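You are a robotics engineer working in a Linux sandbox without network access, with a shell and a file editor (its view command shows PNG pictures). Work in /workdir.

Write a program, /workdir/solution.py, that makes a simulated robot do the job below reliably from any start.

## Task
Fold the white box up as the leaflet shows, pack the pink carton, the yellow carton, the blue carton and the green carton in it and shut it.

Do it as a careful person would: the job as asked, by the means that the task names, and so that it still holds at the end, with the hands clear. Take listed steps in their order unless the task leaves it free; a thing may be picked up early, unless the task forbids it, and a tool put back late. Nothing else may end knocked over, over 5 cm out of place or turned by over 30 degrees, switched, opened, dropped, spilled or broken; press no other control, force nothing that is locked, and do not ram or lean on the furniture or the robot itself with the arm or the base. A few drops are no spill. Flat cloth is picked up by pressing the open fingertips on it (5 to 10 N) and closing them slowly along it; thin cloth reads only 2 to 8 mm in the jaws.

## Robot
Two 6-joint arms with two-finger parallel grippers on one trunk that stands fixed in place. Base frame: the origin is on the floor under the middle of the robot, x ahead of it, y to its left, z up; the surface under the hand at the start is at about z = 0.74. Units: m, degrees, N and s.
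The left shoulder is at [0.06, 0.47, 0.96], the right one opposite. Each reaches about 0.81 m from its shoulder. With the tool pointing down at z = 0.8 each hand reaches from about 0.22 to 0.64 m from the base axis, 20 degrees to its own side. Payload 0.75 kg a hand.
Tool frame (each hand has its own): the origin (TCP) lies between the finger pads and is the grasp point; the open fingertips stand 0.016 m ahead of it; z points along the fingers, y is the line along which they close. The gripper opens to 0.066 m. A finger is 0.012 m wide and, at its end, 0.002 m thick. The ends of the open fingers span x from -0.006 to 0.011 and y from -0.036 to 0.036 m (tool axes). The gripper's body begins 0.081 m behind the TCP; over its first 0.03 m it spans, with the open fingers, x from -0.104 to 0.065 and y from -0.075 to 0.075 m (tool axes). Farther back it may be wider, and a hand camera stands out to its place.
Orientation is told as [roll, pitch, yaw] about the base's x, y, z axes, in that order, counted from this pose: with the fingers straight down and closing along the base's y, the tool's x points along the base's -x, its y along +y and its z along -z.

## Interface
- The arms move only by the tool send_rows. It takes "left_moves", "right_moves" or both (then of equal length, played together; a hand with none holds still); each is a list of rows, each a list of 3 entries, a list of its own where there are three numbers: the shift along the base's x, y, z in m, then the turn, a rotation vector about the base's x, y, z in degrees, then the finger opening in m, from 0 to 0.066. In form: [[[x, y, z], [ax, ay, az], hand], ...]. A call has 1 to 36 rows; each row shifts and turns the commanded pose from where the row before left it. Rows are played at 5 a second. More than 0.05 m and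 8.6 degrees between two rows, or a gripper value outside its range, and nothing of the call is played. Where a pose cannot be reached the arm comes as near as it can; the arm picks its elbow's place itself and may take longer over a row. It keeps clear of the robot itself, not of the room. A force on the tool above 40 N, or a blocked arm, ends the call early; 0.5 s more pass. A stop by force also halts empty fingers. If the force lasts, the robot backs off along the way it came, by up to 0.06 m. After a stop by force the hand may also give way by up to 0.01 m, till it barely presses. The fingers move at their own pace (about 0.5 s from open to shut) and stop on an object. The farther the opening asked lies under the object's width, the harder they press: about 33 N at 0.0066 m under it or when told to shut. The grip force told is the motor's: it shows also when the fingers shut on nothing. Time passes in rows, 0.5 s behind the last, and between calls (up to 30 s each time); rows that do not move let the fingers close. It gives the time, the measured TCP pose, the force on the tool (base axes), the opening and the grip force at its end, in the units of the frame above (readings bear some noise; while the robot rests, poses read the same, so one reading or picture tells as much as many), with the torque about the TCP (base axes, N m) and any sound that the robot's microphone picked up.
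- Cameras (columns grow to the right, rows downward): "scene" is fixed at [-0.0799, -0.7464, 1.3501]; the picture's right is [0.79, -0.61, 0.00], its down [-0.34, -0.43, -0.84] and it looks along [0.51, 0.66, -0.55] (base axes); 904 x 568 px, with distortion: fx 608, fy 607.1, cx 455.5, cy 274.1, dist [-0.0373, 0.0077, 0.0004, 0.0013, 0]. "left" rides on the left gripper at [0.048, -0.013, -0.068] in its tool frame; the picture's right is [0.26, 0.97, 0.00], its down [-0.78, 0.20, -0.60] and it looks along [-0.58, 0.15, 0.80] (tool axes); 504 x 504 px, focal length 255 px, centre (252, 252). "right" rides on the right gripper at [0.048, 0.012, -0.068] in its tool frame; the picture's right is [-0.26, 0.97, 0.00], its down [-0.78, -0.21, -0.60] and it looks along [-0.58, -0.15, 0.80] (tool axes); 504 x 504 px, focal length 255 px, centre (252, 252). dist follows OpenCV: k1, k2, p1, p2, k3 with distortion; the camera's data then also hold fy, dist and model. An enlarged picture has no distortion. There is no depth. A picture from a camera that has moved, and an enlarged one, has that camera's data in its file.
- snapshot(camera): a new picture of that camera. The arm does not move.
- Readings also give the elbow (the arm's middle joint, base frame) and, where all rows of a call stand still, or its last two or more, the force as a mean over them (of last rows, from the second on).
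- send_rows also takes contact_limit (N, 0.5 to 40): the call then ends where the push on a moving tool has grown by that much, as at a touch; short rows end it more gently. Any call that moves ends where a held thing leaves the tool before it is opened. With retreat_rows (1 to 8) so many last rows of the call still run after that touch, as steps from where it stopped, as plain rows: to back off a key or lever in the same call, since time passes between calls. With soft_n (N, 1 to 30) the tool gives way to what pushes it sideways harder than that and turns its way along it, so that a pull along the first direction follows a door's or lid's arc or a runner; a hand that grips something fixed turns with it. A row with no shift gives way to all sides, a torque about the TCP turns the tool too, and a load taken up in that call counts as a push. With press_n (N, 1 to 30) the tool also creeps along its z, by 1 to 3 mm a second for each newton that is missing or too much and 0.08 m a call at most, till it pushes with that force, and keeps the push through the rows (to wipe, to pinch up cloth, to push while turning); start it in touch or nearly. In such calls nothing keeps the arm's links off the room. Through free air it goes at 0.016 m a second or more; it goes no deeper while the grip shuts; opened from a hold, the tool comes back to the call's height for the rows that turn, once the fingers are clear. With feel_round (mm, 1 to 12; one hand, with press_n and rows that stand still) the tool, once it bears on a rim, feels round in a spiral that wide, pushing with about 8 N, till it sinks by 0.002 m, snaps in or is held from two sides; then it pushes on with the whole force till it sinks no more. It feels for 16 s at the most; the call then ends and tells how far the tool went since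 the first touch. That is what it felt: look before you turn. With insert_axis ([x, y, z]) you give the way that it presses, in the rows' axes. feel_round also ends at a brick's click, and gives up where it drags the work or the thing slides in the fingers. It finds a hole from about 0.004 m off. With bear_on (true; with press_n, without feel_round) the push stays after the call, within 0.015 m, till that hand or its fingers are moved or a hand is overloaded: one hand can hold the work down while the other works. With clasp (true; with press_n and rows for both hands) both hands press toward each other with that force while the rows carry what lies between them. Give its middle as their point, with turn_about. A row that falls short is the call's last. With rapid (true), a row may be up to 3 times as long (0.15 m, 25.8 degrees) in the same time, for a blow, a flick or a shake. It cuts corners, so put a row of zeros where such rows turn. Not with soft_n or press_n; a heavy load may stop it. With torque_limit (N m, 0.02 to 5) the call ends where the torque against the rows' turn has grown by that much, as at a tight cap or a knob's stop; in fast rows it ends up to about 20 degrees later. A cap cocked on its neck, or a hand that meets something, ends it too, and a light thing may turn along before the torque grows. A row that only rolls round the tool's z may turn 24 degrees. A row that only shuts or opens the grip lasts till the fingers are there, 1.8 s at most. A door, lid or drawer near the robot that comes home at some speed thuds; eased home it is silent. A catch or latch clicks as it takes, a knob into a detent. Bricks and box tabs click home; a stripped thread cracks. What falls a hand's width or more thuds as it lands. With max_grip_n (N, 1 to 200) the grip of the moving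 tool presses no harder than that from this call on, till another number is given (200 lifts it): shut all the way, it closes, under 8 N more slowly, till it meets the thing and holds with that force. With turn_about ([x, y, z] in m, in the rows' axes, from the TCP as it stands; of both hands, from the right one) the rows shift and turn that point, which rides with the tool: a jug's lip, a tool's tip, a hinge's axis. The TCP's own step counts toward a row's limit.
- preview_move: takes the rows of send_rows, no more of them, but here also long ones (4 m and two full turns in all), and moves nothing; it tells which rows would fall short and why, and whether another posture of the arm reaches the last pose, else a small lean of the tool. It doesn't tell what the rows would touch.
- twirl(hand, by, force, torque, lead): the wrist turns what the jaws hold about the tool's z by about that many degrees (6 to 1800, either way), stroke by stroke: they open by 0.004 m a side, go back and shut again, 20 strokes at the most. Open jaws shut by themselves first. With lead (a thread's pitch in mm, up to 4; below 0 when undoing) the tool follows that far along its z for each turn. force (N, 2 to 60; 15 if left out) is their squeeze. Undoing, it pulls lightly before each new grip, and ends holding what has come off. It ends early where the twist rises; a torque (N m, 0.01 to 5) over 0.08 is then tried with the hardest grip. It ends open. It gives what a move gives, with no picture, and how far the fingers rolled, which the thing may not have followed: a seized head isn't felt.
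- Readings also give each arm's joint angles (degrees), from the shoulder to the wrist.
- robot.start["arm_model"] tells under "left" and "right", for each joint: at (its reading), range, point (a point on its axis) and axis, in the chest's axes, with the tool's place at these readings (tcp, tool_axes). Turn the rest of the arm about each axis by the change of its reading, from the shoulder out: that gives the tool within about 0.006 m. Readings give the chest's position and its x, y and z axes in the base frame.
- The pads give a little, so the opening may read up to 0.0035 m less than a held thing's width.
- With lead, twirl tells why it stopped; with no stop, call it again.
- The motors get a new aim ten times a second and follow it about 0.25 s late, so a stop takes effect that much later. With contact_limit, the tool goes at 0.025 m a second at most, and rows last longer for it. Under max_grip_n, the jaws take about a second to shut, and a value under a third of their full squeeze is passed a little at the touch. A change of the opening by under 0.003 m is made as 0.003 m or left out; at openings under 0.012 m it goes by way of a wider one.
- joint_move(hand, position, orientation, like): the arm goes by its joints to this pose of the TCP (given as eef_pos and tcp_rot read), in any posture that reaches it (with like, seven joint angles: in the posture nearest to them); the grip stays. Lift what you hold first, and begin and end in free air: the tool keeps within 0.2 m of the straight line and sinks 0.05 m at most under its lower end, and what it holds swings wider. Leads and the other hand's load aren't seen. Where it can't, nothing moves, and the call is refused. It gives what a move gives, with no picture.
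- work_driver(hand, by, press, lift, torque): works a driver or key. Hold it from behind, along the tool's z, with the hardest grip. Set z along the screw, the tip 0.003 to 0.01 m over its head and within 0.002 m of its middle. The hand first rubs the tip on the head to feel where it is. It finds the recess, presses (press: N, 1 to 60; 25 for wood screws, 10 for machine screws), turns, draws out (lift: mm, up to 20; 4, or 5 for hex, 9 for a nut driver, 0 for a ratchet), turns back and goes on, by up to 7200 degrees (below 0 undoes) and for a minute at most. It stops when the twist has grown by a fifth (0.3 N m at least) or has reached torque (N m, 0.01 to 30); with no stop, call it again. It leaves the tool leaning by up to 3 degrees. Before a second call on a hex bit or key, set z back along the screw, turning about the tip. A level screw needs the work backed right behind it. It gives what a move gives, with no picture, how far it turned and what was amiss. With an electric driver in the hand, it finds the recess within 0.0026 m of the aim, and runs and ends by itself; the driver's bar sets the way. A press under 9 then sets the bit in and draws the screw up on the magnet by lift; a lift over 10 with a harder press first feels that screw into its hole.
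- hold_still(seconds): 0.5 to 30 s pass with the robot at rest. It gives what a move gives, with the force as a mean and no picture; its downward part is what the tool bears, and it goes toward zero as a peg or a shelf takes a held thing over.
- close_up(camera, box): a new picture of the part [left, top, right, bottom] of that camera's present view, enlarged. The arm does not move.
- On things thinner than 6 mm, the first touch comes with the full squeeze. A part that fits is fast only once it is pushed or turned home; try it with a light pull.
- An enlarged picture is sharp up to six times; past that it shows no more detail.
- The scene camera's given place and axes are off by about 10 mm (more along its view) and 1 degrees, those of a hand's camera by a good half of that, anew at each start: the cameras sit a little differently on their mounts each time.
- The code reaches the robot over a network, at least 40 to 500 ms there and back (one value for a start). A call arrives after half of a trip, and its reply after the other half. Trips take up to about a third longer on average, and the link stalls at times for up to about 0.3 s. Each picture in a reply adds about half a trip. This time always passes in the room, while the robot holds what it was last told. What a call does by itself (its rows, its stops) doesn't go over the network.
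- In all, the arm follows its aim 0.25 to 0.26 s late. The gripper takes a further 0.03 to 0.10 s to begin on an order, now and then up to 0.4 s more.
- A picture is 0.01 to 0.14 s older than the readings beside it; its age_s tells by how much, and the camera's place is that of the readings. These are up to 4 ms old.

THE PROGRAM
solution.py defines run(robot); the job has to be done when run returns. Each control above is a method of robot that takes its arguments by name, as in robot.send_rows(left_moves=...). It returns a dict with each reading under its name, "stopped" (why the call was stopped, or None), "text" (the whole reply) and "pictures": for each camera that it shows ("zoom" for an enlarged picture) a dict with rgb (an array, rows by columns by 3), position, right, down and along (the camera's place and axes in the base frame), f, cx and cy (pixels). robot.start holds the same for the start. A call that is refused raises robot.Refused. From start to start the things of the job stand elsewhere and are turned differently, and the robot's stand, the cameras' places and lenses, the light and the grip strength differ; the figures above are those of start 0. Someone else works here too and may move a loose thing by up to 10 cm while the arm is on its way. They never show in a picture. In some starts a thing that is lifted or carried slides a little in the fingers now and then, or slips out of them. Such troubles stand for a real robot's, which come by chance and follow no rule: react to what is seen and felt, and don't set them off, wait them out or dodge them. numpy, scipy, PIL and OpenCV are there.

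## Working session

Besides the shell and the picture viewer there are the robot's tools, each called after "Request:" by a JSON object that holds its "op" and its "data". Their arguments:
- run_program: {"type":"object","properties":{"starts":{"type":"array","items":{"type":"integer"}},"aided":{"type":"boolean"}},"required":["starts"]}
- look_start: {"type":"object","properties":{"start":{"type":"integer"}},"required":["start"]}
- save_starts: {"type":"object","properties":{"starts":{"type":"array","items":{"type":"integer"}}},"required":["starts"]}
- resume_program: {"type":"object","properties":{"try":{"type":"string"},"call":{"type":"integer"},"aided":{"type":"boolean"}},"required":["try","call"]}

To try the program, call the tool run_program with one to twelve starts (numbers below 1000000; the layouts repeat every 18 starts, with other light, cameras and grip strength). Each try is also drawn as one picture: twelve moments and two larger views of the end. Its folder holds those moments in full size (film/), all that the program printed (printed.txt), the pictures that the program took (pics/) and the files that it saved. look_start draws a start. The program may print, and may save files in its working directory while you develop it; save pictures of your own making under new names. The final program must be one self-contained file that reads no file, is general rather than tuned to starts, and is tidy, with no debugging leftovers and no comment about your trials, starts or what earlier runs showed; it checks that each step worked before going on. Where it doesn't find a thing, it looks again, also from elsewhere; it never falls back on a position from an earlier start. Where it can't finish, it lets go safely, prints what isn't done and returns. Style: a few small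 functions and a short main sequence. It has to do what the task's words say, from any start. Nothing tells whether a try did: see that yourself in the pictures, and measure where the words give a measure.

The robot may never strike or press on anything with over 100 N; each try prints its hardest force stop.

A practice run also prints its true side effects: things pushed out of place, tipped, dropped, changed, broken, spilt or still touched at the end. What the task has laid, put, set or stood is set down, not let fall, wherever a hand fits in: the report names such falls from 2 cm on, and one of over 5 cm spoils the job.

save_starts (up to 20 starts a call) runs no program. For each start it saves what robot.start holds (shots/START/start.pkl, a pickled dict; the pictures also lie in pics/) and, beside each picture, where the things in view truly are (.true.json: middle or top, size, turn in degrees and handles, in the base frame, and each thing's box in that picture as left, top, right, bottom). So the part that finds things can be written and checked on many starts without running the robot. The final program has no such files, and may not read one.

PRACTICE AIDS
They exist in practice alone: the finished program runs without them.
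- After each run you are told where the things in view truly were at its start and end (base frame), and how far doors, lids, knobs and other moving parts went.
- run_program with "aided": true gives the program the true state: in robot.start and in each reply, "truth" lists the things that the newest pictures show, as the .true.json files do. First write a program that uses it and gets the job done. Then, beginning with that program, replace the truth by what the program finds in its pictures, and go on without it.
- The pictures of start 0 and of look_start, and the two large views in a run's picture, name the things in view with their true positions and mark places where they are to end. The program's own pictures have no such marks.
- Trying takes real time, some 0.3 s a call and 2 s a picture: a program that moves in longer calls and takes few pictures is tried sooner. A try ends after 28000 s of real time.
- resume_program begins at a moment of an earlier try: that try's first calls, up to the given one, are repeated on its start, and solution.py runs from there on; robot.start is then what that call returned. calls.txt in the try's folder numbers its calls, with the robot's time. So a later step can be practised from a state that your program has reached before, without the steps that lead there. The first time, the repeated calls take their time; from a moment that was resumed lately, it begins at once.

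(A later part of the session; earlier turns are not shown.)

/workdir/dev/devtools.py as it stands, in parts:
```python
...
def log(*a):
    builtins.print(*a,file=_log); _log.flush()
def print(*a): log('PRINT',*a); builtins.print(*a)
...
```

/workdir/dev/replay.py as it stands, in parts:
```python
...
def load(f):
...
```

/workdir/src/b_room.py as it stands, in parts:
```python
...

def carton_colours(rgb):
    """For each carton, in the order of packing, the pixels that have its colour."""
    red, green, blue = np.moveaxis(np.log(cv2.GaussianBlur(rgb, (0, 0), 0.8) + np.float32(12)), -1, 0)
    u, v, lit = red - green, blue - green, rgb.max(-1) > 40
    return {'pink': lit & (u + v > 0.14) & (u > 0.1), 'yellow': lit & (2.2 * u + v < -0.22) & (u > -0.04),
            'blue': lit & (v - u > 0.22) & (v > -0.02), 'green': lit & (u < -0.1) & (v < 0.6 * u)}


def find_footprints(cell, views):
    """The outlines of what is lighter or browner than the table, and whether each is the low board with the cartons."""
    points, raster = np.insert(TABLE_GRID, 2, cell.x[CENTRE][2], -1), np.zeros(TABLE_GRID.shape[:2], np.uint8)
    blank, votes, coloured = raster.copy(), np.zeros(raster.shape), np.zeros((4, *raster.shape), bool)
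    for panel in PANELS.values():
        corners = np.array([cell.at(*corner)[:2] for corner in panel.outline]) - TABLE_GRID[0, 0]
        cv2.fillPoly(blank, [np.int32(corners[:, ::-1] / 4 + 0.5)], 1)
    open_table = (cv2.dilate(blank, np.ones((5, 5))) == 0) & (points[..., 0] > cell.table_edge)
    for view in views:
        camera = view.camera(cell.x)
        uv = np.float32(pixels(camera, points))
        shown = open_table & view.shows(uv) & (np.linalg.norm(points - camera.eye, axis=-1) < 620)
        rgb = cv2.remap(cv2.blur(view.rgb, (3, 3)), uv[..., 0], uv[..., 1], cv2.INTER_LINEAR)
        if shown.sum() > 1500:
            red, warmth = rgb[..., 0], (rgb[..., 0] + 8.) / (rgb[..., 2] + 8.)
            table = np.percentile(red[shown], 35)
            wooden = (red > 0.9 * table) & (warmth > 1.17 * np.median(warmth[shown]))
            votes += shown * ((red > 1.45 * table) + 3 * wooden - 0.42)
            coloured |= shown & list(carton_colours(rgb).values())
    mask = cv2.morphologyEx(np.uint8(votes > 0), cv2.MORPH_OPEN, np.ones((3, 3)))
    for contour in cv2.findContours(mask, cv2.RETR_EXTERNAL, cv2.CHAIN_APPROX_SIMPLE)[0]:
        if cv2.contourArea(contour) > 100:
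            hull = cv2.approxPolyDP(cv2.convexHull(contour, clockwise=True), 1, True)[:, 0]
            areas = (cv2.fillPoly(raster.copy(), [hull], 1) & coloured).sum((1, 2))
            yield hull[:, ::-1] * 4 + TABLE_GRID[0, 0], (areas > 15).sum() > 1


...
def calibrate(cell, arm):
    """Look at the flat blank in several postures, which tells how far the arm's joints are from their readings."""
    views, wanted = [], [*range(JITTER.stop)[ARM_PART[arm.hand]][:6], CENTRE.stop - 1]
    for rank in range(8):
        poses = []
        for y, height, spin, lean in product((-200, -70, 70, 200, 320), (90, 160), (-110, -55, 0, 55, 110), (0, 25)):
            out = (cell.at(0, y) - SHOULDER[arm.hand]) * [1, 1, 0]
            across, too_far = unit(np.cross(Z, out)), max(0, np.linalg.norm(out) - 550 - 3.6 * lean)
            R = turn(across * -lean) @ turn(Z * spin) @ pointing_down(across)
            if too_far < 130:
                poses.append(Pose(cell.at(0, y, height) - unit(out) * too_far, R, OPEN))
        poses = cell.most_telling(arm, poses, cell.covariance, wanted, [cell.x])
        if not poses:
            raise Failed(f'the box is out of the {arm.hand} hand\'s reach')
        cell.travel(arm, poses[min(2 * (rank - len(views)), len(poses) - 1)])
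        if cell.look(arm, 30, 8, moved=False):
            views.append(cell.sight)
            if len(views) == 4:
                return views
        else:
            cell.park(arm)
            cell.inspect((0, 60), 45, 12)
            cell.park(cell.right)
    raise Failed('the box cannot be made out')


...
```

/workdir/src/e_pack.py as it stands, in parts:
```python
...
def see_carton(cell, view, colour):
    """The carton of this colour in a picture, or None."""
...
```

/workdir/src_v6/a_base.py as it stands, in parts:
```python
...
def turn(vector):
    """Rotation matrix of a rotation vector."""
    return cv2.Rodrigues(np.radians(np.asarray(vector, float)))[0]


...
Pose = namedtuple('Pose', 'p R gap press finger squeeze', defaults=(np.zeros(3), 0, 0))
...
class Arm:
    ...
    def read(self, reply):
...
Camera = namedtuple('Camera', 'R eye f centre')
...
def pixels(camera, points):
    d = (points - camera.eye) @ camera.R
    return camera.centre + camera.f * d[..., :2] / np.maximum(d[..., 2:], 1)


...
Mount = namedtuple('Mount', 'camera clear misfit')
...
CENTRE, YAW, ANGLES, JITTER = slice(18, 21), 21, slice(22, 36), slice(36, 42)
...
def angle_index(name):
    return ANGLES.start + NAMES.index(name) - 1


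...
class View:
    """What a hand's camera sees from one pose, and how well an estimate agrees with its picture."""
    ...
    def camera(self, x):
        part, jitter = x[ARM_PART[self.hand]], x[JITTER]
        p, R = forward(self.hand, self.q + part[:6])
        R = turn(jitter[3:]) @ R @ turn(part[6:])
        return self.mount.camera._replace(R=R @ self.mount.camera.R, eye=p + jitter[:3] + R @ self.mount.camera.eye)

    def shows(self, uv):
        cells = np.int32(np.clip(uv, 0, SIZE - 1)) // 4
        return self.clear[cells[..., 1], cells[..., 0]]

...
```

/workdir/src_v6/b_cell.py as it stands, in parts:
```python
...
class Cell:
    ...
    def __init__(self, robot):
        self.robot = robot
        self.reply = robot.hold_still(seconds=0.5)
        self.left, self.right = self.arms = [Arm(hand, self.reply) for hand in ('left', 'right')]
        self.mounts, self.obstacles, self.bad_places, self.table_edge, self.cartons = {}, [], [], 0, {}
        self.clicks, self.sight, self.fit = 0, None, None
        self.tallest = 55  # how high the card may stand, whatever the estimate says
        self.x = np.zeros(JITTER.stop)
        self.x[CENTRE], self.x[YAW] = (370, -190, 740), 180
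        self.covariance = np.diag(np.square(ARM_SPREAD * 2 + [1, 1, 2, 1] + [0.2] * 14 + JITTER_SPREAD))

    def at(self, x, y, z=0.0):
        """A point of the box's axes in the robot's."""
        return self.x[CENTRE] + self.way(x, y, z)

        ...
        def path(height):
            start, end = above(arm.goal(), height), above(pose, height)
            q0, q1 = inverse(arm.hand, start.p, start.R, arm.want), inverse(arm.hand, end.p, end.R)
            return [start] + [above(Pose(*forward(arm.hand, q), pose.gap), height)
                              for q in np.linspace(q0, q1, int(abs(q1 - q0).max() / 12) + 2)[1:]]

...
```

```bash
cd /workdir && cat src/e_pack.py src/f_lid.py src/g_main.py; cat dev/an48.py; cat dev/go.sh; cat dev/b2.py; cat dev/devtools.py
```

```text
# ---------------------------------------------------------------- the cartons

CARTON_SIZE = 56, 38, 22
CORNERS = np.array(list(product((-0.5, 0.5), repeat=3)))
COMPASS = heading(np.arange(0, 360, 12))
SPOTS = {'pink': (-40, 36), 'yellow': (40, 36), 'blue': (-40, -30), 'green': (40, -30)}
Carton = namedtuple('Carton', 'centre yaw size misfit')


def fit_carton(camera, outline, table):
    """The carton whose outline in the picture best encloses this one, of which glare may have taken a part."""
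    extents, choices = (outline @ COMPASS).max(0) + 0.4, []
    ray = camera.R @ (*(outline.mean(0) - camera.centre) / camera.f, 1)
    if ray[2] > -0.25:
        return None
    middle = camera.eye + ray * (table + 20 - camera.eye[2]) / ray[2]
    for turns, yaw in product(range(3), (0, 60, 120)):
        height = CARTON_SIZE[2 - turns]
        size, z = np.array([*(length for length in CARTON_SIZE if length != height), height]), table + 6 + height / 2

        def misses(v):
            corners = pixels(camera, (*v[:2], z) + CORNERS * size @ turn(Z * -v[2]))
            spare = ((corners @ COMPASS).max(0) - extents) * np.linalg.norm(middle - camera.eye) / camera.f
            return np.where(spare > 1, 1 + (spare - 1) / 3, spare)

        fit = least_squares(misses, [*middle[:2], yaw], loss='soft_l1')
        choices.append(Carton(np.array([*fit.x[:2], z]), fit.x[2], size, np.sqrt(np.mean(fit.fun ** 2)) + 0.5 * bool(turns)))
    return min(choices, key=lambda carton: carton.misfit)


def see_carton(cell, view, colour):
    """The carton of this colour in a picture, or None."""
    camera, mask = view.camera(cell.x), np.uint8(carton_colours(view.rgb)[colour] & view.mount.clear)
    mask = cv2.morphologyEx(mask, cv2.MORPH_OPEN, np.ones((3, 3)))
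    count, labels, stats, _ = cv2.connectedComponentsWithStats(cv2.dilate(mask, np.ones((9, 9))))
    cartons = [fit_carton(camera, np.argwhere(mask * (labels == i))[:, ::-1], cell.x[CENTRE][2])
               for i in range(1, count) if stats[i, cv2.CC_STAT_AREA] > 400]
    near = [c for c in cartons if c and c.misfit < 6 and np.linalg.norm(c.centre - SHOULDER['left']) < 900]
    return min(near, key=lambda carton: carton.misfit, default=None)


def look_for_carton(cell, colour, point, height, swing=0):
    """Point the left hand's camera at this place, or from the side to avoid glare; tell what it shows of a carton."""
    way = atan2(*(point - SHOULDER['left'])[1::-1]) + swing
    poses = [Pose(point + Z * height - level(way) * back, leaning_toward(way + spin, lean), OPEN)
             for back, lean in ((10, 0), (40, 12), (80, 24), (130, 36), (200, 40))[bool(swing):] for spin in (0, 50, -50)]
    cell.travel(cell.left, max(poses, key=lambda pose: min(cell.room(cell.left, pose), 10)))
    view = cell.view(cell.left)
    for each in SPOTS:
        cell.cartons[each] = see_carton(cell, view, each) or cell.cartons.get(each)
    return see_carton(cell, view, colour)


def find_carton(cell, colour):
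    """Look for a carton where it was last seen, then all over the table, and measure it from close by."""
    lookouts = [np.array([x, y, cell.x[CENTRE][2]]) for x, y in
                ((450, 220), (560, 140), (330, 230), (600, 300), (400, 40), (480, 360), (350, -100), (480, -80))]
    for point in [None] + lookouts:
        if cell.cartons.get(colour) if point is None else look_for_carton(cell, colour, point, 230):
            for height, swing in ((120, 0), (120, 55), (140, -55)):
                carton = look_for_carton(cell, colour, cell.cartons[colour].centre, height, swing)
                log('carton', colour, swing, carton)
                if carton and (carton.misfit < 1.8 or is_packed(cell, carton)):
                    return carton
    raise Failed(f'the {colour} carton is not to be seen')


def carton_grip(cell, carton):
    """How to hold a carton across its width: leaning as it will be set down, or as much more as the reach asks."""
    point = carton.centre + Z * (carton.size[2] / 2 - 14)
    choices = [(Pose(point - level(way) * (lean - 12) / 2.5, leaning_toward(way, lean), carton.size[1] + 20), way, lean)
               for lean, skew in ((22, 0), (30, 0), (30, 12), (30, -12), (38, 0), (38, 15), (38, -15), (44, 15), (44, -15))
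               for way in (carton.yaw + skew, carton.yaw + skew + 180)]
    return max(choices, key=lambda choice: min(cell.room(cell.left, choice[0]._replace(p=choice[0].p + Z * 25)), 6))


def in_box(cell, colour, rise=0.0, gap=0):
    return Pose(cell.at(SPOTS[colour][0], SPOTS[colour][1] - 4, 12 + rise), leaning_toward(cell.x[YAW] + 90, 22), gap)


def is_packed(cell, carton):
    x, y, z = (carton.centre - cell.at(0, 0)) @ turn(Z * cell.x[YAW])
    return abs(x) < 66 and -48 < y < 54 and z + carton.size[2] / 2 < 48


def move_carton(cell, colour):
    """Take a carton from where it lies and set it down in its corner of the box."""
    arm, carton = cell.left, find_carton(cell, colour)
    if is_packed(cell, carton):
        return
    (grip, _, lean), width = carton_grip(cell, carton), carton.size[1]
    cell.travel(arm, grip._replace(p=grip.p + Z * 35))
    cell.move(arm, [grip], shift=12)
    cell.move(arm, [grip._replace(gap=0)], max_grip_n=6)
    ctrace(cell, colour, 'grip')
    rise = (CARTON_SIZE[0] / 2 + 10) * sin(lean - 22) + carton.size[2] - 22
    if (abs(arm.opening - width) < 7 and cell.move(arm, [grip._replace(p=grip.p + Z * 30, gap=0)], shift=10, carrying=True)
            and cell.travel(arm, in_box(cell, colour, 62 + rise), 20 + rise, carrying=True) and arm.opening > width - 7):
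        cell.move(arm, [in_box(cell, colour, rise)], shift=10)
        cell.cartons[colour] = carton._replace(centre=cell.at(*SPOTS[colour], 14))
        ctrace(cell, colour, 'down')
    pose = arm.goal()._replace(gap=width + 11)
    cell.move(arm, [pose, pose, pose._replace(p=pose.p + Z * 60)], shift=15, max_grip_n=200)
    find_carton(cell, colour)


def pack(cell, colour):
    def stroke():
        make_room(cell, lambda: {0: [(cell.left, in_box(cell, each, 0, OPEN)) for each in SPOTS]}, 'back wall')
        cell.park(cell.right)
        move_carton(cell, colour)

    cell.repeat(stroke, lambda: cell.cartons.get(colour) and is_packed(cell, cell.cartons[colour]), 5,
                f'the {colour} carton is not in the box')


# ---------------------------------------------------------------- the lid

LID_HINGE, LID, LID_SHUT = np.array([-3, 55.0]), 152.2, 84
SHUT = {'back wall': 89, 'lid': 93, 'lid flap': 88, 'left lid wing': 94, 'right lid wing': 94}


def on_wall_top(cell, rise=0.0, press=0.0):
    """The left hand's open fingertips on the front wall, the hand leaning out of the lid's way."""
    return Pose(cell.at(58, -77.5, 60.5 + rise), turn(cell.way(45, 0)) @ pointing_down(cell.way(1, 0)), 44, -Z * press)


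def on_flap(cell, side, angle, gap, reach=26):
    """The right hand holding the lid's flap, with the lid at this angle from the table."""
    slope = cell.angle('lid flap') + angle * 1.1
    place = 205 * heading(angle) + reach * heading(slope) + (0, HALF_CARD)
    return Section(cell, cell.right, (0, 81.5), (0, 1), side).pose(MIDDLE, *place, 90 - slope, gap)


def behind_lid(cell, angle, reach, lean):
    y, z = reach * heading(angle) + 4 * heading(angle - 90)
    return Pose(cell.at(45 - angle, 81.5 + y, HALF_CARD + z), leaning_out(cell, -lean), 0)


def on_lid(slope, reach):
    """A point of the lid's outer face, in the section through its crease."""
    return LID_HINGE + reach * heading(slope) + HALF_CARD * heading(slope + 90)


def lid_section(cell):
    return Section(cell, cell.right, (-45, 81.5), (0, -1), 1)


def pushing(cell, slope, reach, lean, gap):
    return lid_section(cell).pose(INNER, *on_lid(slope, reach), lean, gap)


def hooking(cell, slope, flap, reach):
    """One fingertip on the lid at this slope, the other on its flap at this angle."""
    x, z = (LID_HINGE + LID * heading(slope) + 29 * heading(slope - flap) + HALF_CARD * heading(slope - flap + 90)
            - on_lid(slope, reach))
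    return pushing(cell, slope, reach, atan2(-z, x), min(OPEN, np.hypot(x, z)))


def lid_plans(cell):
    closing = (cell.right, behind_lid(cell, 4, 245, 40), behind_lid(cell, 90, 160, 55), pushing(cell, 90, 110, -55, 0),
               pushing(cell, 33, 110, -52, OPEN), hooking(cell, 29, 112, 98), hooking(cell, 12, 112, 95))
    return {side: [(cell.left, on_wall_top(cell, 0, 20)), closing,
                   (cell.right, *(on_flap(cell, side, angle, 36) for angle in (0, 25, 50)))] for side in (1, -1)}


def pin_wall_top(cell):
    cell.travel(cell.left, on_wall_top(cell)._replace(p=cell.at(40, -130, 130), gap=OPEN))
    if not cell.look(cell.left, 12, 4, least=0.42):
        raise Failed('the box is not where it was')
    cell.move(cell.left, [on_wall_top(cell, rise) for rise in (30, 7)])
    cell.left.trim()
    cell.move(cell.left, [on_wall_top(cell, 0, press) for press in (2, 20)])
    log('pin', cell.left.force, cell.left.pose().p - on_wall_top(cell, 0).p)


def lift_lid(cell, side):
    """Lift the lid by its flap, so that it stays high enough for the fingers to pass under its end."""
    arm = cell.right
    cell.travel(arm, on_flap(cell, side, 0, OPEN, 75))
    cell.confirm(arm)
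    cell.move(arm, [on_flap(cell, side, 0, 36, reach) for reach in (60, 26)], shift=15)
    cell.move(arm, [on_flap(cell, side, 0, 0)], max_grip_n=10)
    cell.move(arm, [on_flap(cell, side, angle, 0) for angle in range(10, 51, 10)], shift=14)
    peek(cell, lid_section(cell), 'lifted')
    cell.wait(1)
    if arm.opening < 0.8:
        raise Failed('the lid is not in the hand')
    cell.move(arm, [on_flap(cell, side, angle, 0) for angle in (40, 30, 18)], shift=14)
    cell.move(arm, [on_flap(cell, side, 18, 36, reach) for reach in (26, 26, 65)], shift=15, max_grip_n=200)
    cell.expect({'back wall': 14}, 5)
    peek(cell, lid_section(cell), 'let go')


def raise_lid(cell):
    """Push the lid and the back wall upright from behind, with the fingers shut, and the lid on over the box."""
    cell.travel(cell.right, behind_lid(cell, 4, 245, 40), 80)
    cell.tallest = 215
    cell.move(cell.right, [behind_lid(cell, *pose) for pose in (
        (4, 188, 40), (25, 188, 40), (45, 183, 42), (65, 174, 48), (80, 162, 55), (90, 160, 55))], shift=14)
    cell.expect({'back wall': 48}, 10)
    peek(cell, lid_section(cell), 'raised')
    cell.move(cell.right, [pushing(cell, slope, 110, -55, 0) for slope in (90, 75, 60, 45, 33)], shift=12)


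def raise_lid_again(cell):
    """Push a lid that was bent before near its crease: else the back wall lags, and the wings jam on the ears."""
    cell.travel(cell.right, pushing(cell, 175, 80, -55, 0))
    cell.move(cell.right, [pushing(cell, slope, reach, -55, 0) for slope, reach in (
        (45, 7), (38, 25), (30, 45), (31, 110))], shift=8)


def tuck_flap(cell):
    """Lower the lid under one fingertip, while the other bends the flap in, till its edge is behind the front wall."""
    arm, free = cell.right, cell.angle('lid flap')
    cell.expect({'lid': 43}, 8)
    peek(cell, lid_section(cell), 'over')
    cell.move(arm, [pushing(cell, 32, 110, -52, OPEN)], shift=4, max_grip_n=200)
    cell.move(arm, [hooking(cell, 32, free - 15, 110), hooking(cell, 32, free + 5, 110)], shift=5, angle=4)
    for pose in ((31, 100, 104), (28, 112, 98), (24, 116, 95), (19, 118, 95), (15, 116, 95), (12, 112, 95)):
        arm.trim()
        cell.move(arm, [hooking(cell, *pose)], shift=5, angle=4)
        if pose[0] in (31, 12): peek(cell, lid_section(cell), 'h%d/%d' % pose[:2])
    cell.move(arm, [pushing(cell, 11, 95, 5, OPEN), pushing(cell, 10, 95, -15, OPEN)], shift=5)
    cell.move(arm, [pushing(cell, slope, 100, -15, OPEN) for slope in (6, 2, 0)], shift=5)
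    peek(cell, lid_section(cell), 'shut')


def cartons_show(cell, view):
    """Whether a picture has several of the cartons' colours inside the box's walls."""
    corners = pixels(view.camera(cell.x), np.array([cell.at(x, y, 25) for x, y in PANELS['base'].outline]))
    inside = cv2.fillPoly(np.zeros((SIZE, SIZE), np.uint8), [np.int32(corners)], 1) & view.mount.clear
    return sum((mask & inside).sum() > 80 for mask in carton_colours(view.rgb).values()) > 1


def check_lid(cell):
    """See that the cartons are covered, and that the picture doesn't rather show a lid that stands ajar."""
    cell.travel(cell.right, next(iter(cell.viewpoints(cell.right, (0, 0), 160, None)), cell.right.goal()))
    if cartons_show(cell, cell.view(cell.right)):
        raise Failed('the lid has sprung open')
    cell.expect(SHUT, 1)
    cell.inspect()
    ajar = max((cell.sight.fit(x, cell.covariance, x) for x in (bent(cell.x, 'lid', angle) for angle in (68, 80))),
               key=lambda fit: fit.score)
    log('ajar', ajar.score, cell.fit.score)
    if ajar.score > cell.fit.score + 15:
        cell.expect({'lid': min(ajar.x[angle_index('lid')], 80)}, 4)


def shut_lid(cell):
    side = make_room(cell, lambda: lid_plans(cell), 'back wall')
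    cell.park(cell.right)
    pin_wall_top(cell)
    if cell.angle('lid') > 20:
        raise_lid_again(cell)
    else:
        if cell.angle('back wall') < 9:
            lift_lid(cell, side)
        raise_lid(cell)
    tuck_flap(cell)
    cell.move(cell.left, [on_wall_top(cell), on_wall_top(cell, 8), on_wall_top(cell)._replace(p=cell.at(58, -200, 150))])
    cell.wait(3)
    cell.move(cell.right, [lid_section(cell).pose(INNER, 95, z, -15, OPEN) for z in (65, 235)], shift=14)
    cell.park(cell.left)
    check_lid(cell)


# ---------------------------------------------------------------- the job

def far_first(cell, part):
    return sorted((f'{side} {part}' for side in ('left', 'right')), key=lambda name: -cell.at(*PANELS[name].crease)[0])


def fold_walls(cell):
    for name in far_first(cell, 'side'):
        fold_flap(cell, name, 81, 95, limit=146)
        cell.repeat(lambda: turn_box_round(cell), lambda: abs(wrap(cell.x[YAW] - 180)) < 45, 8, 'the box is not turned')
    for name in far_first(cell, 'front ear') + far_first(cell, 'back ear'):
        fold_ear(cell, name)
    fold_flap(cell, 'inner wall', 58, 75)
    cell.repeat(lambda: raise_front_wall(cell), lambda: cell.angle('front wall') > 32, 4,
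                'the front wall is not raised', 'front wall')
    cell.repeat(lambda: lock_front_wall(cell), lambda: cell.angle('front wall') > 84, 4,
                'the front wall is not locked', 'front wall')
    cell.repeat(lambda: level_wall_top(cell), lambda: cell.angle('wall top') > 85, 3, 'the tabs are not home')


def fold_lid(cell):
    for name in far_first(cell, 'lid wing'):
        fold_flap(cell, name, 92, 103)
    fold_flap(cell, 'lid flap', 64, 78)


def run(robot):
    cell = Cell(robot)
    try:
        survey(cell)
        fold_walls(cell)
        fold_lid(cell)
        for colour in SPOTS:
            pack(cell, colour)
        cell.repeat(lambda: shut_lid(cell), lambda: cell.angle('lid') > LID_SHUT, 5, 'the lid is not shut', 'back wall')
    except Failed as trouble:
        print(f'Not done: {trouble}.')
    cell.hands_off()
import sys,pickle,cv2,numpy as np,glob,os
src=''.join(open('/workdir/src/'+f).read() for f in ('a_base.py','b_cell.py','b_room.py','c_fold.py','d_walls.py','e_pack.py'))
exec(src)
for d in sorted(glob.glob('runs/08[134]_start*')):
    out=[]
    for p in sorted(glob.glob(d+'/look*.pkl')):
        L=pickle.load(open(p,'rb'))
        if L['hand']!='right' or 'after' in L or L['x'][angle_index('lid')]<30: continue
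        m=Mount(Camera(*L['mount'][0]),np.unpackbits(L['mount'][1]).reshape(504,504)>0,0)
        v=View('right',L['q'],m,L['x'],Pose(*L['other']),{'rgb':cv2.imdecode(L['png'],1)}); x=L['x']
        corners = pixels(v.camera(x), np.array([x[CENTRE]+turn(Z*x[YAW])@(a, b, 25) for a, b in PANELS['base'].outline]))
        inside = cv2.fillPoly(np.zeros((SIZE, SIZE), np.uint8), [np.int32(corners)], 1) & m.clear
        out.append([int((k & inside).sum()) for k in carton_colours(v.rgb).values()])
    print(d[5:],out)
#!/bin/bash
cd /workdir; cat dev/xc.py dev/x.py > dev/xx.py; python3 dev/b2.py dev/xx.py "$@"
"""b2.py exp.py [run clock] : solution.py = src/*.py + devtools + exp (+ saved state)"""
import sys,pickle,glob
src=''.join(open(f).read() for f in sorted(glob.glob('/workdir/src/*.py')))
if sys.argv[1]!='final':
    src+=open('/workdir/dev/devtools.py').read()
    if len(sys.argv)>2:
        d=glob.glob('/workdir/runs/%03d_*'%int(sys.argv[2].split(':')[0])+(sys.argv[2].split(':')[1] if ':' in sys.argv[2] else ''))[0]; t=float(sys.argv[3]); f=open(d+'/states.pkl','rb'); S=[]
        try:
            while True: S.append(pickle.load(f))
        except EOFError: pass
        st=min(S[::-1],key=lambda x:abs(x[0]-t))
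        import zlib,base64
        src+='import zlib,base64\nSAVED=pickle.loads(zlib.decompress(base64.b64decode(%r)))\n'%base64.b64encode(zlib.compress(pickle.dumps(st)))
        calls=[l.split() for l in open(d+'/calls.txt')]
        print(d.split('/')[-1],'clock',st[0],'call',min(calls,key=lambda l:abs(float(l[1])-st[0]))[:4])
    src+=open(sys.argv[1]).read()
compile(src,'solution.py','exec')
open('/workdir/solution.py','w').write(src)


# ======== development only
import pickle, builtins, time
np.set_printoptions(precision=1, suppress=True, linewidth=170)
_log=open('log.txt','w')
def log(*a):
    builtins.print(*a,file=_log); _log.flush()
def print(*a): log('PRINT',*a); builtins.print(*a)
TRUTH={}
def note(r):
    for t in r.get('truth',[]) or []: TRUTH[t['name'].replace('white box ','')]=t
def short(n): return ''.join(w[0] for w in n.split())
def true_angles(r=None):
    T={t['name'].replace('white box ',''):t for t in (r or {}).get('truth',[]) or []} if r else TRUTH
    return ' '.join('%s=%.1f'%(short(k),t['now']) for k,t in sorted(T.items()) if 'now' in t and abs(t['now'])>0.15)
def save(c):
    d={k:v for k,v in c.__dict__.items() if k in ('x','covariance','obstacles','table_edge','clicks','bad_places')}; d['cartons']={k:v and tuple(v) for k,v in c.cartons.items()}
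    with open('states.pkl','ab') as f: pickle.dump((c.reply['clock'],d,{h:(tuple(m.camera),zlib.compress(np.packbits(m.clear)),m.misfit) for h,m in c.mounts.items()},[{k:(tuple(v) if k=='last' else v) for k,v in a.__dict__.items()} for a in c.arms]),f)
import zlib
_move,_look,_init,_recover,_view=Cell.move,Cell.look,Cell.__init__,Cell.recover,Cell.view
def _i(c,robot):
    _init(c,robot); note(robot.start)
    if 'SAVED' in globals():
        _,d,m,arms=SAVED; c.__dict__.update(d); c.cartons={k:v and Carton(*v) for k,v in c.cartons.items()}
        c.mounts={h:Mount(Camera(*v[0]),np.unpackbits(np.frombuffer(zlib.decompress(v[1]),np.uint8) if isinstance(v[1],bytes) else v[1]).reshape(504,504)>0,v[2]) for h,v in m.items()}
        for a,d in zip(c.arms,arms): a.__dict__.update(d); a.last=Pose(*a.last)
def _r(c,arm):
    log('   STOP t%.0f'%c.reply['clock'],(c.reply['stopped'] or '')[:75],[v for k,v in c.reply.items() if 'out of reach' in k],arm.hand[0],arm.pose().p,arm.force)
    _recover(c,arm)
def _m(c,arm,poses,*a,**k):
    ok=_move(c,arm,poses,*a,**k); note(c.reply)
    s=[(k,v) for k,v in c.reply.items() if ('sound' in k or 'heard' in k or k!='text' and isinstance(v,str) and 'click' in v) and v]
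    if s: log('   SOUND t%.0f'%c.reply['clock'],s)
    save(c); return ok
NLOOK=[0]; GOT={}
def _v(c,arm,picture=None):
    GOT.clear()
    if not picture: GOT.update(c.robot.snapshot(camera=arm.hand)); picture=GOT['pictures'][arm.hand]; c.reply['clock']=GOT.get('clock',c.reply['clock'])
    else: GOT.update(c.robot.start)
    note(GOT); NLOOK[0]+=1; view=_view(c,arm,picture)
    c.dump=dict(x=c.x.copy(),cov=c.covariance.copy(),hand=arm.hand,q=view.q,png=cv2.imencode('.png',view.rgb)[1],mount=(tuple(view.mount.camera),np.packbits(view.mount.clear),view.mount.misfit),other=tuple(c.other(arm).pose()),a=(),k={},truth=GOT.get('truth'),edge=c.table_edge)
    pickle.dump(c.dump,open('look%03d.pkl'%NLOOK[0],'wb'))
    return view
def _l(c,arm,*a,**k):
    ok=_look(c,arm,*a,**k); k.pop('picture',None)
    view,x,exp,found=c.sight,c.fit.x,c.fit.expected,c.fit.found; t=TRUTH.get('white box')
    err='err %s %.0f'%(x[18:20]-np.array(t['centre'][:2])*1e3,wrap(x[YAW]-t['yaw'])) if t and any(u['name']=='white box' for u in GOT.get('truth') or []) else ''
    log('look%d'%NLOOK[0],arm.hand[0],'t%.0f'%c.reply['clock'],'ok' if ok else 'FAIL','%.2f/%d'%(c.fit.share,len(exp)),x[18:22],err,'|',' '.join('%s=%.0f'%(short(n),v) for n,v in zip(NAMES[1:],x[ANGLES]) if abs(v)>1),'| true',true_angles(GOT))
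    im=view.rgb[...,::-1].copy(); cam=view.camera(x); uv=pixels(cam,rim_points(*place_panels(x[CENTRE],x[YAW],x[ANGLES]),slice(None)))
    for i in exp: cv2.circle(im,tuple(np.int32(uv[i]+.5).tolist()),1,(0,200,0) if i in found else (0,0,255),-1)
    cv2.imwrite('look%03d.jpg'%NLOOK[0],im)
    c.dump.update(a=tuple(tuple(v) if isinstance(v,tuple) else v for v in a),k={n:tuple(v) if isinstance(v,tuple) else v for n,v in k.items()},after=x)
    pickle.dump(c.dump,open('look%03d.pkl'%NLOOK[0],'wb'))
    save(c); return ok
Cell.move,Cell.look,Cell.__init__,Cell.recover,Cell.view=_m,_l,_i,_r,_v
def _wrap(name,before,after=None):
    f=globals()[name]
    def g(c,*a,**k):
        log(name.upper(),'t%.0f'%c.reply['clock'],before(c,*a)); r=f(c,*a,**k)
        return r
    globals()[name]=g
_wrap('slide_box',lambda c,g,p:'%s -> %s %s'%(c.x[PLACE],p,'drag'*int(g.press.any())))
for _n in ('fold_flap','fold_ear','pack'): _wrap(_n,lambda c,n,*a:n)
for _n in ('raise_front_wall','lock_front_wall','shut_lid'): _wrap(_n,lambda c,*a:'')
_room=make_room
def make_room(c,plans,crease):
    key=_room(c,plans,crease); r=room_at(c,c.x[PLACE][None],plans()[key])[0]; k=card_room(c,c.x[PLACE][None],c.sweep(crease))[0]
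    if min(r,k)<4: log('   TIGHT',key,'%.0f %.0f'%(r,k))
    return key
def trace(c,S,tag,name):
    if name in('wall top','inner wall'): name='wall top,inner wall'
    a=S.arm
    log('%-6s t%.0f'%(tag,c.reply['clock']),S.point[::-1][abs(S.point[0])<60] if tag[0]=='P' else '',S.side if tag[0]=='P' else '','o',S.tip(1),'i',S.tip(-1),'l %.1f'%S.lean(),'F',np.array([a.force@S.out,a.force@S.axis,a.force[2]]).round().astype(int),'g %.1f/%.0f'%(a.opening,a.grip))
def scene(c,box=None):
    if 'truth' not in c.robot.start: return ''
    r=c.robot.close_up(camera='scene',box=box) if box else c.robot.snapshot(camera='scene'); note(r); t=TRUTH['white box']
    return '%s %s %s'%(true_angles(r),(np.array(t['centre'])*1e3).round().astype(int),t['yaw'])
def etrace(c,a,name,pose):
    p,R=a.pose()[:2]
    log('ear t%.0f'%c.reply['clock'],'err',p-pose.p,turn_vector(R@pose.R.T),'F',a.force,c.left.force[2],'g %.1f/%.0f'%(a.opening,a.grip),scene(c))
NP=[0]
def peek(c,S,tag,box=None):
    a=S.arm; NP[0]+=1
    log('%-6s t%.0f'%(tag,c.reply['clock']),'o',S.tip(1),'i',S.tip(-1),'l %.0f'%S.lean(),'F',np.array([a.force@S.out,a.force@S.axis,a.force[2]]).round().astype(int),'g %.0f/%.0f'%(a.opening,a.grip),scene(c,box) if not tag[0].isdigit() or NP[0]%4==0 else '')
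def ctrace(c,colour,tag):
    a=c.left; scene(c); t=TRUTH.get(colour+' carton')
    log(tag,'t%.0f'%c.reply['clock'],a.pose().p,a.pose().p-a.goal().p,a.force,'g %.1f/%.0f'%(a.opening,a.grip),t and (np.array(t['centre'])*1e3,t['yaw']))
```

```bash
cd /workdir && export OMP_NUM_THREADS=1 OPENBLAS_NUM_THREADS=1 && python3 dev/an48.py | cut -c1-260; ls runs | tail -30 | tr '\n' ' '
```

```text
081_start1 [[0, 0, 0, 571]]
081_start17 [[0, 100, 0, 1313]]
081_start2 [[1204, 1302, 887, 1546], [0, 37, 0, 1058]]
081_start4 [[1505, 1272, 1370, 1399]]
083_start21 [[0, 0, 0, 541]]
083_start24 []
083_start26 [[0, 0, 31483, 0]]
083_start28 [[0, 138, 0, 1581]]
083_start29 [[0, 1408, 0, 1890], [1220, 1404, 952, 1597], [0, 24, 0, 799]]
083_start31 [[1205, 1131, 994, 1600], [0, 0, 0, 1250]]
083_start32 [[0, 18, 0, 975]]
083_start34 [[1449, 1214, 1335, 1304], [0, 0, 0, 112]]
084_start18 [[0, 20, 0, 1108]]
084_start23 [[0, 0, 0, 662]]
084_start24 [[0, 7, 0, 1614]]
084_start25 [[0, 0, 0, 445]]
084_start29 [[0, 25, 0, 763]]
084_start30 [[0, 182, 0, 1143]]
077_start15 077_start7 078_start7 079_start15 079_start5 079_start7 079_start9 080_start15 080_start16 080_start5 080_start9 081_start1 081_start17 081_start2 081_start4 082_start4 083_start21 083_start24 083_start26 083_start28 083_start29 083_start31 083_start32 083_start34 084_start18 084_start23 084_start24 084_start25 084_start29 084_start30 
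```

```bash
cd /workdir && export OMP_NUM_THREADS=1 OPENBLAS_NUM_THREADS=1 && cat > /tmp/v26.py <<'EOF'
import sys,pickle,cv2,numpy as np,glob,os
src=''.join(open('/workdir/src/'+f).read() for f in ('a_base.py','b_cell.py','b_room.py','c_fold.py','d_walls.py','e_pack.py'))
exec(src)
ims=[]
for d in ('runs/083_start26','runs/084_start30','runs/083_start29'):
    for p in sorted(glob.glob(d+'/look*.pkl')):
        L=pickle.load(open(p,'rb'))
        if L['hand']!='right' or 'after' in L or L['x'][angle_index('lid')]<30: continue
        rgb=cv2.imdecode(L['png'],1)
        c=carton_colours(rgb); o=rgb.copy()//2
        for k,col in zip(c.values(),((255,0,255),(255,255,0),(0,0,255),(0,255,0))): o[k]=col
        ims.append(np.vstack([rgb,o])[...,::-1]); print(p, np.median(rgb.reshape(-1,3),0), rgb[200:260,220:280].reshape(-1,3).mean(0))
cv2.imwrite('pics/s.png',cv2.resize(np.hstack(ims),None,fx=.6,fy=.6,interpolation=cv2.INTER_AREA))
EOF
python3 /tmp/v26.py
```

```text
runs/083_start26/look114.pkl [ 86. 105. 103.] [140.49583333 175.80916667 181.46666667]
runs/084_start30/look107.pkl [119. 102.  82.] [182.06138889 162.54388889 138.24944444]
runs/083_start29/look119.pkl [107.  94.  75.] [103.83        91.67333333  75.10166667]
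runs/083_start29/look126.pkl [114.  99.  80.] [172.69666667 152.47333333 131.03861111]
runs/083_start29/look131.pkl [108.  94.  76.] [187.65666667 182.47472222 161.19805556]
```

View /workdir/pics/s.png

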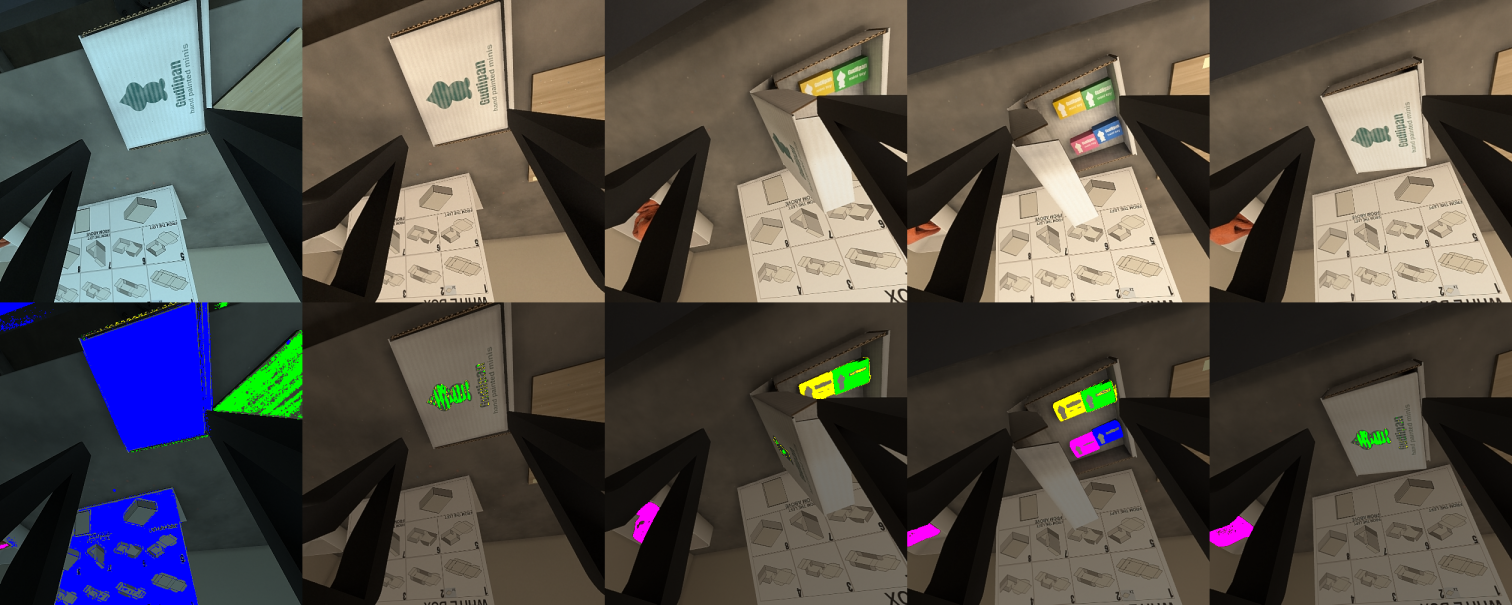

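```bash
cd /workdir && export OMP_NUM_THREADS=1 OPENBLAS_NUM_THREADS=1 && cat > dev/an49.py <<'EOF'
import sys,pickle,cv2,numpy as np,glob,os
src=''.join(open('/workdir/src/'+f).read() for f in ('a_base.py','b_cell.py','b_room.py','c_fold.py','d_walls.py','e_pack.py'))
exec(src)
np.set_printoptions(precision=2,suppress=True,linewidth=200)
for d in sorted(glob.glob('runs/08[0134]_start*')):
    out={'left':[],'right':[]}
    for p in sorted(glob.glob(d+'/look*.pkl'))[::2]:
        L=pickle.load(open(p,'rb'))
        if 'after' not in L: continue
        x=L['after']
        if x[angle_index('back wall')]>10: continue
        m=Mount(Camera(*L['mount'][0]),np.unpackbits(L['mount'][1]).reshape(504,504)>0,0)
        v=View(L['hand'],L['q'],m,x,Pose(*L['other'])); rgb=cv2.imdecode(L['png'],1)
        pts=np.array([x[CENTRE]+turn(Z*x[YAW])@(a,b,3) for a in range(-80,81,10) for b in range(-70,280,10)])
        uv=pixels(v.camera(x),pts); uv=np.int32(uv[v.shows(uv)])
        if len(uv)<40: continue
        w=np.median(rgb[uv[:,1],uv[:,0]],0); l=np.log(w+12)
        out[L['hand']].append((l[0]-l[1],l[2]-l[1],w[1]))
    print(d[5:].ljust(12),*(f"{h[0]} {np.median(o,0)} sd {np.std(o,0)}" for h,o in out.items() if o))
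EOF
python3 dev/an49.py
```

```text
080_start15  l [  0.07  -0.09 211.  ] sd [ 0.01  0.   24.42] r [  0.08  -0.11 192.5 ] sd [ 0.01  0.01 17.86]
080_start16  l [  0.07  -0.08 172.  ] sd [ 0.03  0.01 38.95] r [  0.12  -0.13 185.  ] sd [ 0.01  0.01 18.87]
080_start5   l [  0.05  -0.08 196.5 ] sd [0.   0.01 5.95] r [  0.09  -0.11 203.5 ] sd [ 0.02  0.02 19.31]
080_start9   l [  0.07  -0.09 202.  ] sd [ 0.  0. 19.] r [  0.09  -0.1  180.25] sd [ 0.01  0.02 17.18]
081_start1   l [  0.03  -0.07 193.  ] sd [0.   0.   8.17] r [  0.03  -0.07 189.  ] sd [ 0.01  0.01 16.98]
081_start17  l [  0.08  -0.11 186.  ] sd [ 0.01  0.   22.51] r [  0.09  -0.13 193.  ] sd [ 0.01  0.01 17.43]
081_start2   l [  0.05  -0.1  191.25] sd [0.   0.   4.02] r [  0.06  -0.12 186.75] sd [ 0.01  0.01 19.76]
081_start4   l [  0.05  -0.1  236.  ] sd [ 0.03  0.04 12.63] r [  0.07  -0.12 218.5 ] sd [ 0.01  0.01 18.12]
083_start21  l [  0.1   -0.13 200.5 ] sd [ 0.01  0.   15.6 ] r [  0.08  -0.08 193.5 ] sd [ 0.01  0.01 19.18]
083_start24  l [  0.07  -0.07 188.75] sd [ 0.    0.01 17.4 ] r [  0.04  -0.12 211.25] sd [ 0.01  0.01 12.62]
083_start26  l [  0.1   -0.13 179.  ] sd [ 0.03  0.   29.3 ] r [ -0.21   0.04 206.  ] sd [ 0.01  0.02 23.93]
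083_start28  l [  0.09  -0.13 165.  ] sd [ 0.01  0.   18.76] r [  0.05  -0.13 188.  ] sd [ 0.01  0.01 18.8 ]
083_start29  l [  0.07  -0.12 208.5 ] sd [ 0.01  0.01 15.27] r [  0.07  -0.13 197.  ] sd [ 0.02  0.03 19.92]
083_start31  l [  0.1   -0.11 196.  ] sd [ 0.01  0.01 13.06] r [  0.05  -0.09 188.  ] sd [ 0.01  0.01 20.94]
083_start32  l [  0.1   -0.11 177.  ] sd [ 0.    0.01 16.59] r [  0.09  -0.11 195.  ] sd [ 0.01  0.01 16.83]
083_start34  l [  0.05  -0.07 206.5 ] sd [ 0.01  0.   14.39] r [  0.07  -0.05 210.  ] sd [ 0.02  0.01 19.01]
084_start18  l [  0.07  -0.09 222.  ] sd [ 0.03  0.03 35.2 ] r [  0.07  -0.11 212.  ] sd [ 0.01  0.01 17.34]
084_start23  l [  0.09  -0.1  189.5 ] sd [ 0.01  0.02 16.88] r [  0.09  -0.09 202.5 ] sd [ 0.01  0.01 18.18]
084_start24  l [  0.07  -0.09 188.5 ] sd [ 0.02  0.02 31.9 ] r [  0.04  -0.12 210.  ] sd [ 0.01  0.02 21.82]
084_start25  l [  0.06  -0.08 212.5 ] sd [ 0.02  0.03 35.23] r [  0.03  -0.08 191.  ] sd [ 0.01  0.01 18.35]
084_start29  l [  0.06  -0.12 219.  ] sd [ 0.02  0.01 21.44] r [  0.08  -0.12 198.  ] sd [ 0.01  0.01 15.51]
084_start30  l [  0.1   -0.11 194.  ] sd [ 0.03  0.01 29.86] r [  0.09  -0.13 203.  ] sd [ 0.01  0.01 24.93]
```

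```bash
cd /workdir && cp -r src src_v7 && cat > /tmp/ed4.py <<'EOF'
import sys; sys.path.insert(0,'dev'); from sub import *
sub('src/b_room.py','''def carton_colours(rgb):
    """For each carton, in the order of packing, the pixels that have its colour."""
    red, green, blue = np.moveaxis(np.log(cv2.GaussianBlur(rgb, (0, 0), 0.8) + np.float32(12)), -1, 0)
    u, v, lit = red - green, blue - green, rgb.max(-1) > 40
    return {'pink': lit & (u + v > 0.14) & (u > 0.1), 'yellow': lit & (2.2 * u + v < -0.22) & (u > -0.04),
            'blue': lit & (v - u > 0.22) & (v > -0.02), 'green': lit & (u < -0.1) & (v < 0.6 * u)}
''','''def colour_cast(cell, views):
    """The colour, relative to its green, in which these views of one camera show the flat white blank."""
    points, samples = np.array([cell.at(x, y) for x, y in product(range(-80, 81, 10), range(-70, 280, 10))]), []
    for view in views:
        uv = pixels(view.camera(cell.x), points)
        samples += [view.rgb[v, u] for u, v in np.int32(uv[view.shows(uv)])]
    white = np.median(samples, 0)
    return white / white[1]


def carton_colours(rgb, cast):
    """For each carton, the pixels that have its colour."""
    red, green, blue = np.moveaxis(np.log(cv2.GaussianBlur(rgb, (0, 0), 0.8) / cast + 12), -1, 0)
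    u, v, lit = red - green, blue - green, rgb.max(-1) > 40
    return {'pink': lit & (u + v > 0.17) & (u > 0.03), 'yellow': lit & (2.2 * u + v < -0.27) & (u > -0.11),
            'blue': lit & (v - u > 0.35) & (v > 0.08), 'green': lit & (u < -0.17) & (v < 0.6 * u + 0.14)}
''','carton_colours(rgb).values()','carton_colours(rgb, cell.casts[view.hand]).values()',
'''            if len(views) == 4:
                return views''','''            if len(views) == 4:
                cell.casts[arm.hand] = colour_cast(cell, views)
                return views''')
sub('src/b_cell.py','''        self.mounts, self.obstacles, self.bad_places, self.table_edge, self.cartons = {}, [], [], 0, {}
''','''        self.mounts, self.casts = {}, {}  # of the hands' cameras
        self.obstacles, self.bad_places, self.table_edge, self.cartons = [], [], 0, {}
''')
sub('src/e_pack.py','''    camera, mask = view.camera(cell.x), np.uint8(carton_colours(view.rgb)[colour] & view.mount.clear)
    mask = cv2.morphologyEx(mask, cv2.MORPH_OPEN, np.ones((3, 3)))
''','''    camera, mask = view.camera(cell.x), carton_colours(view.rgb, cell.casts[view.hand])[colour] & view.mount.clear
    mask = cv2.morphologyEx(np.uint8(mask), cv2.MORPH_OPEN, np.ones((3, 3)))
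''')
sub('src/f_lid.py','''sum((mask & inside).sum() > 80 for mask in carton_colours(view.rgb).values()) > 1''',
'''sum((mask & inside).sum() > 450 for mask in carton_colours(view.rgb, cell.casts[view.hand]).values()) > 1''')
sub('dev/devtools.py',"'clicks','bad_places')","'clicks','bad_places','casts')")
EOF
python3 /tmp/ed4.py
cat > dev/an50.py <<'EOF'
# carton detection with old and new colour masks on all left views with truth
import sys,pickle,cv2,numpy as np,glob,os,types
def load(d):
    g={}; exec(''.join(open(d+f).read() for f in ('a_base.py','b_cell.py','b_room.py','c_fold.py','d_walls.py','e_pack.py')),g); return types.SimpleNamespace(**g)
N,O=load('/workdir/src/'),load('/workdir/src_v7/')
np.set_printoptions(precision=2,suppress=True,linewidth=200)
def view(M,L,x):
    m=M.Mount(M.Camera(*L['mount'][0]),np.unpackbits(L['mount'][1]).reshape(504,504)>0,0)
    return M.View(L['hand'],L['q'],m,x,M.Pose(*L['other']),{'rgb':cv2.imdecode(L['png'],1)})
tot=[]
for d in sorted(glob.glob(sys.argv[1])):
    Ls=[pickle.load(open(p,'rb')) for p in sorted(glob.glob(d+'/look*.pkl'))]
    cal=[L for L in Ls if L['hand']=='left' and 'after' in L][:4]
    if len(cal)<4: continue
    c=types.SimpleNamespace(x=cal[-1]['after']); c.at=lambda x,y,z=0: c.x[N.CENTRE]+N.turn(N.Z*c.x[N.YAW])@(x,y,z)
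    c.casts={'left':N.colour_cast(c,[view(N,L,c.x) for L in cal])}
    rows=[]
    for L in Ls:
        if L['hand']!='left' or 'after' in L or L['x'][N.angle_index('lid flap')]<30 or not L['truth']: continue
        c.x=L['x']; vn,vo=view(N,L,c.x),view(O,L,c.x)
        for t in L['truth']:
            col=t['name'].split()[0]
            if col in N.SPOTS and 'carton' in t['name']:
                p=np.array(t['centre'])*1e3; uv=N.pixels(vn.camera(c.x),p[None])
                if np.linalg.norm(p-vn.camera(c.x).eye)>260 or not vn.shows(uv)[0]: continue
                r=[]
                for M,v in ((O,vo),(N,vn)):
                    k=M.see_carton(c,v,col); r+=[k.misfit,np.linalg.norm((k.centre-p)[:2])] if k else [9,99]
                rows.append(r+[list(N.SPOTS).index(col)])
    rows=np.array(rows); tot+=list(rows)
    if len(rows): print(d[5:],c.casts['left'],len(rows),'good old',(rows[:,0]<1.8).sum(),'new',(rows[:,2]<1.8).sum())
tot=np.array(tot)
for i in range(4):
    r=tot[tot[:,4]==i]; print(i,len(r),[((r[:,j]<1.8).sum(),(r[:,j]<6).sum(),np.percentile(r[r[:,j]<1.8,j+1],(50,90,100))) for j in (0,2)])
EOF
export OMP_NUM_THREADS=1 OPENBLAS_NUM_THREADS=1; time python3 dev/an50.py 'runs/08[34]_start*'
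```

```text
083_start21 [1.09 1.   0.87] 21 good old 17 new 17
083_start26 [1.1  1.   0.86] 20 good old 17 new 18
083_start28 [1.1  1.   0.86] 17 good old 14 new 15
083_start29 [1.06 1.   0.88] 20 good old 18 new 18
083_start31 [1.1 1.  0.9] 16 good old 13 new 14
083_start32 [1.1  1.   0.88] 21 good old 19 new 19
083_start34 [1.05 1.   0.93] 23 good old 18 new 18
084_start18 [1.02 1.   0.92] 20 good old 20 new 17
084_start23 [1.09 1.   0.9 ] 38 good old 30 new 35
084_start24 [1.07 1.   0.92] 26 good old 23 new 23
084_start25 [1.06 1.   0.92] 19 good old 18 new 18
084_start29 [1.06 1.   0.88] 20 good old 19 new 19
084_start30 [1.08 1.   0.9 ] 19 good old 15 new 15
0 77 [(np.int64(76), np.int64(77), array([ 4.92,  7.74, 11.05])), (np.int64(76), np.int64(77), array([ 4.93,  7.77, 11.2 ]))]
1 95 [(np.int64(69), np.int64(91), array([ 6.04,  9.12, 12.9 ])), (np.int64(74), np.int64(94), array([ 6.54,  9.35, 13.01]))]
2 57 [(np.int64(53), np.int64(57), array([ 5.74,  9.  , 14.51])), (np.int64(54), np.int64(57), array([ 5.53,  9.47, 14.43]))]
3 51 [(np.int64(43), np.int64(51), array([ 5.42, 10.95, 15.07])), (np.int64(42), np.int64(51), array([ 5.56, 11.13, 14.98]))]
real	0m30.442s
user	0m29.667s
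sys	0m0.678s
```

Request:
{"op": "save_starts", "data": {"starts": [1000,1001,1002,1003,1004,1005,1006,1007,1008,1009,1010,1011,1012,1013,1014,1015,1016,1017,1018,1019]}}

```text
shots/1000: start.pkl, pics/000_scene.true.json, pics/000_right.true.json, pics/000_left.true.json
shots/1001: start.pkl, pics/000_scene.true.json, pics/000_right.true.json, pics/000_left.true.json
shots/1002: start.pkl, pics/000_scene.true.json, pics/000_right.true.json, pics/000_left.true.json
shots/1003: start.pkl, pics/000_scene.true.json, pics/000_right.true.json, pics/000_left.true.json
shots/1004: start.pkl, pics/000_scene.true.json, pics/000_right.true.json, pics/000_left.true.json
shots/1005: start.pkl, pics/000_scene.true.json, pics/000_right.true.json, pics/000_left.true.json
shots/1006: start.pkl, pics/000_scene.true.json, pics/000_right.true.json, pics/000_left.true.json
shots/1007: start.pkl, pics/000_scene.true.json, pics/000_right.true.json, pics/000_left.true.json
shots/1008: start.pkl, pics/000_scene.true.json, pics/000_right.true.json, pics/000_left.true.json
shots/1009: start.pkl, pics/000_scene.true.json, pics/000_right.true.json, pics/000_left.true.json
shots/1010: start.pkl, pics/000_scene.true.json, pics/000_right.true.json, pics/000_left.true.json
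shots/1011: start.pkl, pics/000_scene.true.json, pics/000_right.true.json, pics/000_left.true.json
shots/1012: start.pkl, pics/000_scene.true.json, pics/000_right.true.json, pics/000_left.true.json
shots/1013: start.pkl, pics/000_scene.true.json, pics/000_right.true.json, pics/000_left.true.json
shots/1014: start.pkl, pics/000_scene.true.json, pics/000_right.true.json, pics/000_left.true.json
shots/1015: start.pkl, pics/000_scene.true.json, pics/000_right.true.json, pics/000_left.true.json
shots/1016: start.pkl, pics/000_scene.true.json, pics/000_right.true.json, pics/000_left.true.json
shots/1017: start.pkl, pics/000_scene.true.json, pics/000_right.true.json, pics/000_left.true.json
shots/1018: start.pkl, pics/000_scene.true.json, pics/000_right.true.json, pics/000_left.true.json
shots/1019: start.pkl, pics/000_scene.true.json, pics/000_right.true.json, pics/000_left.true.json
```

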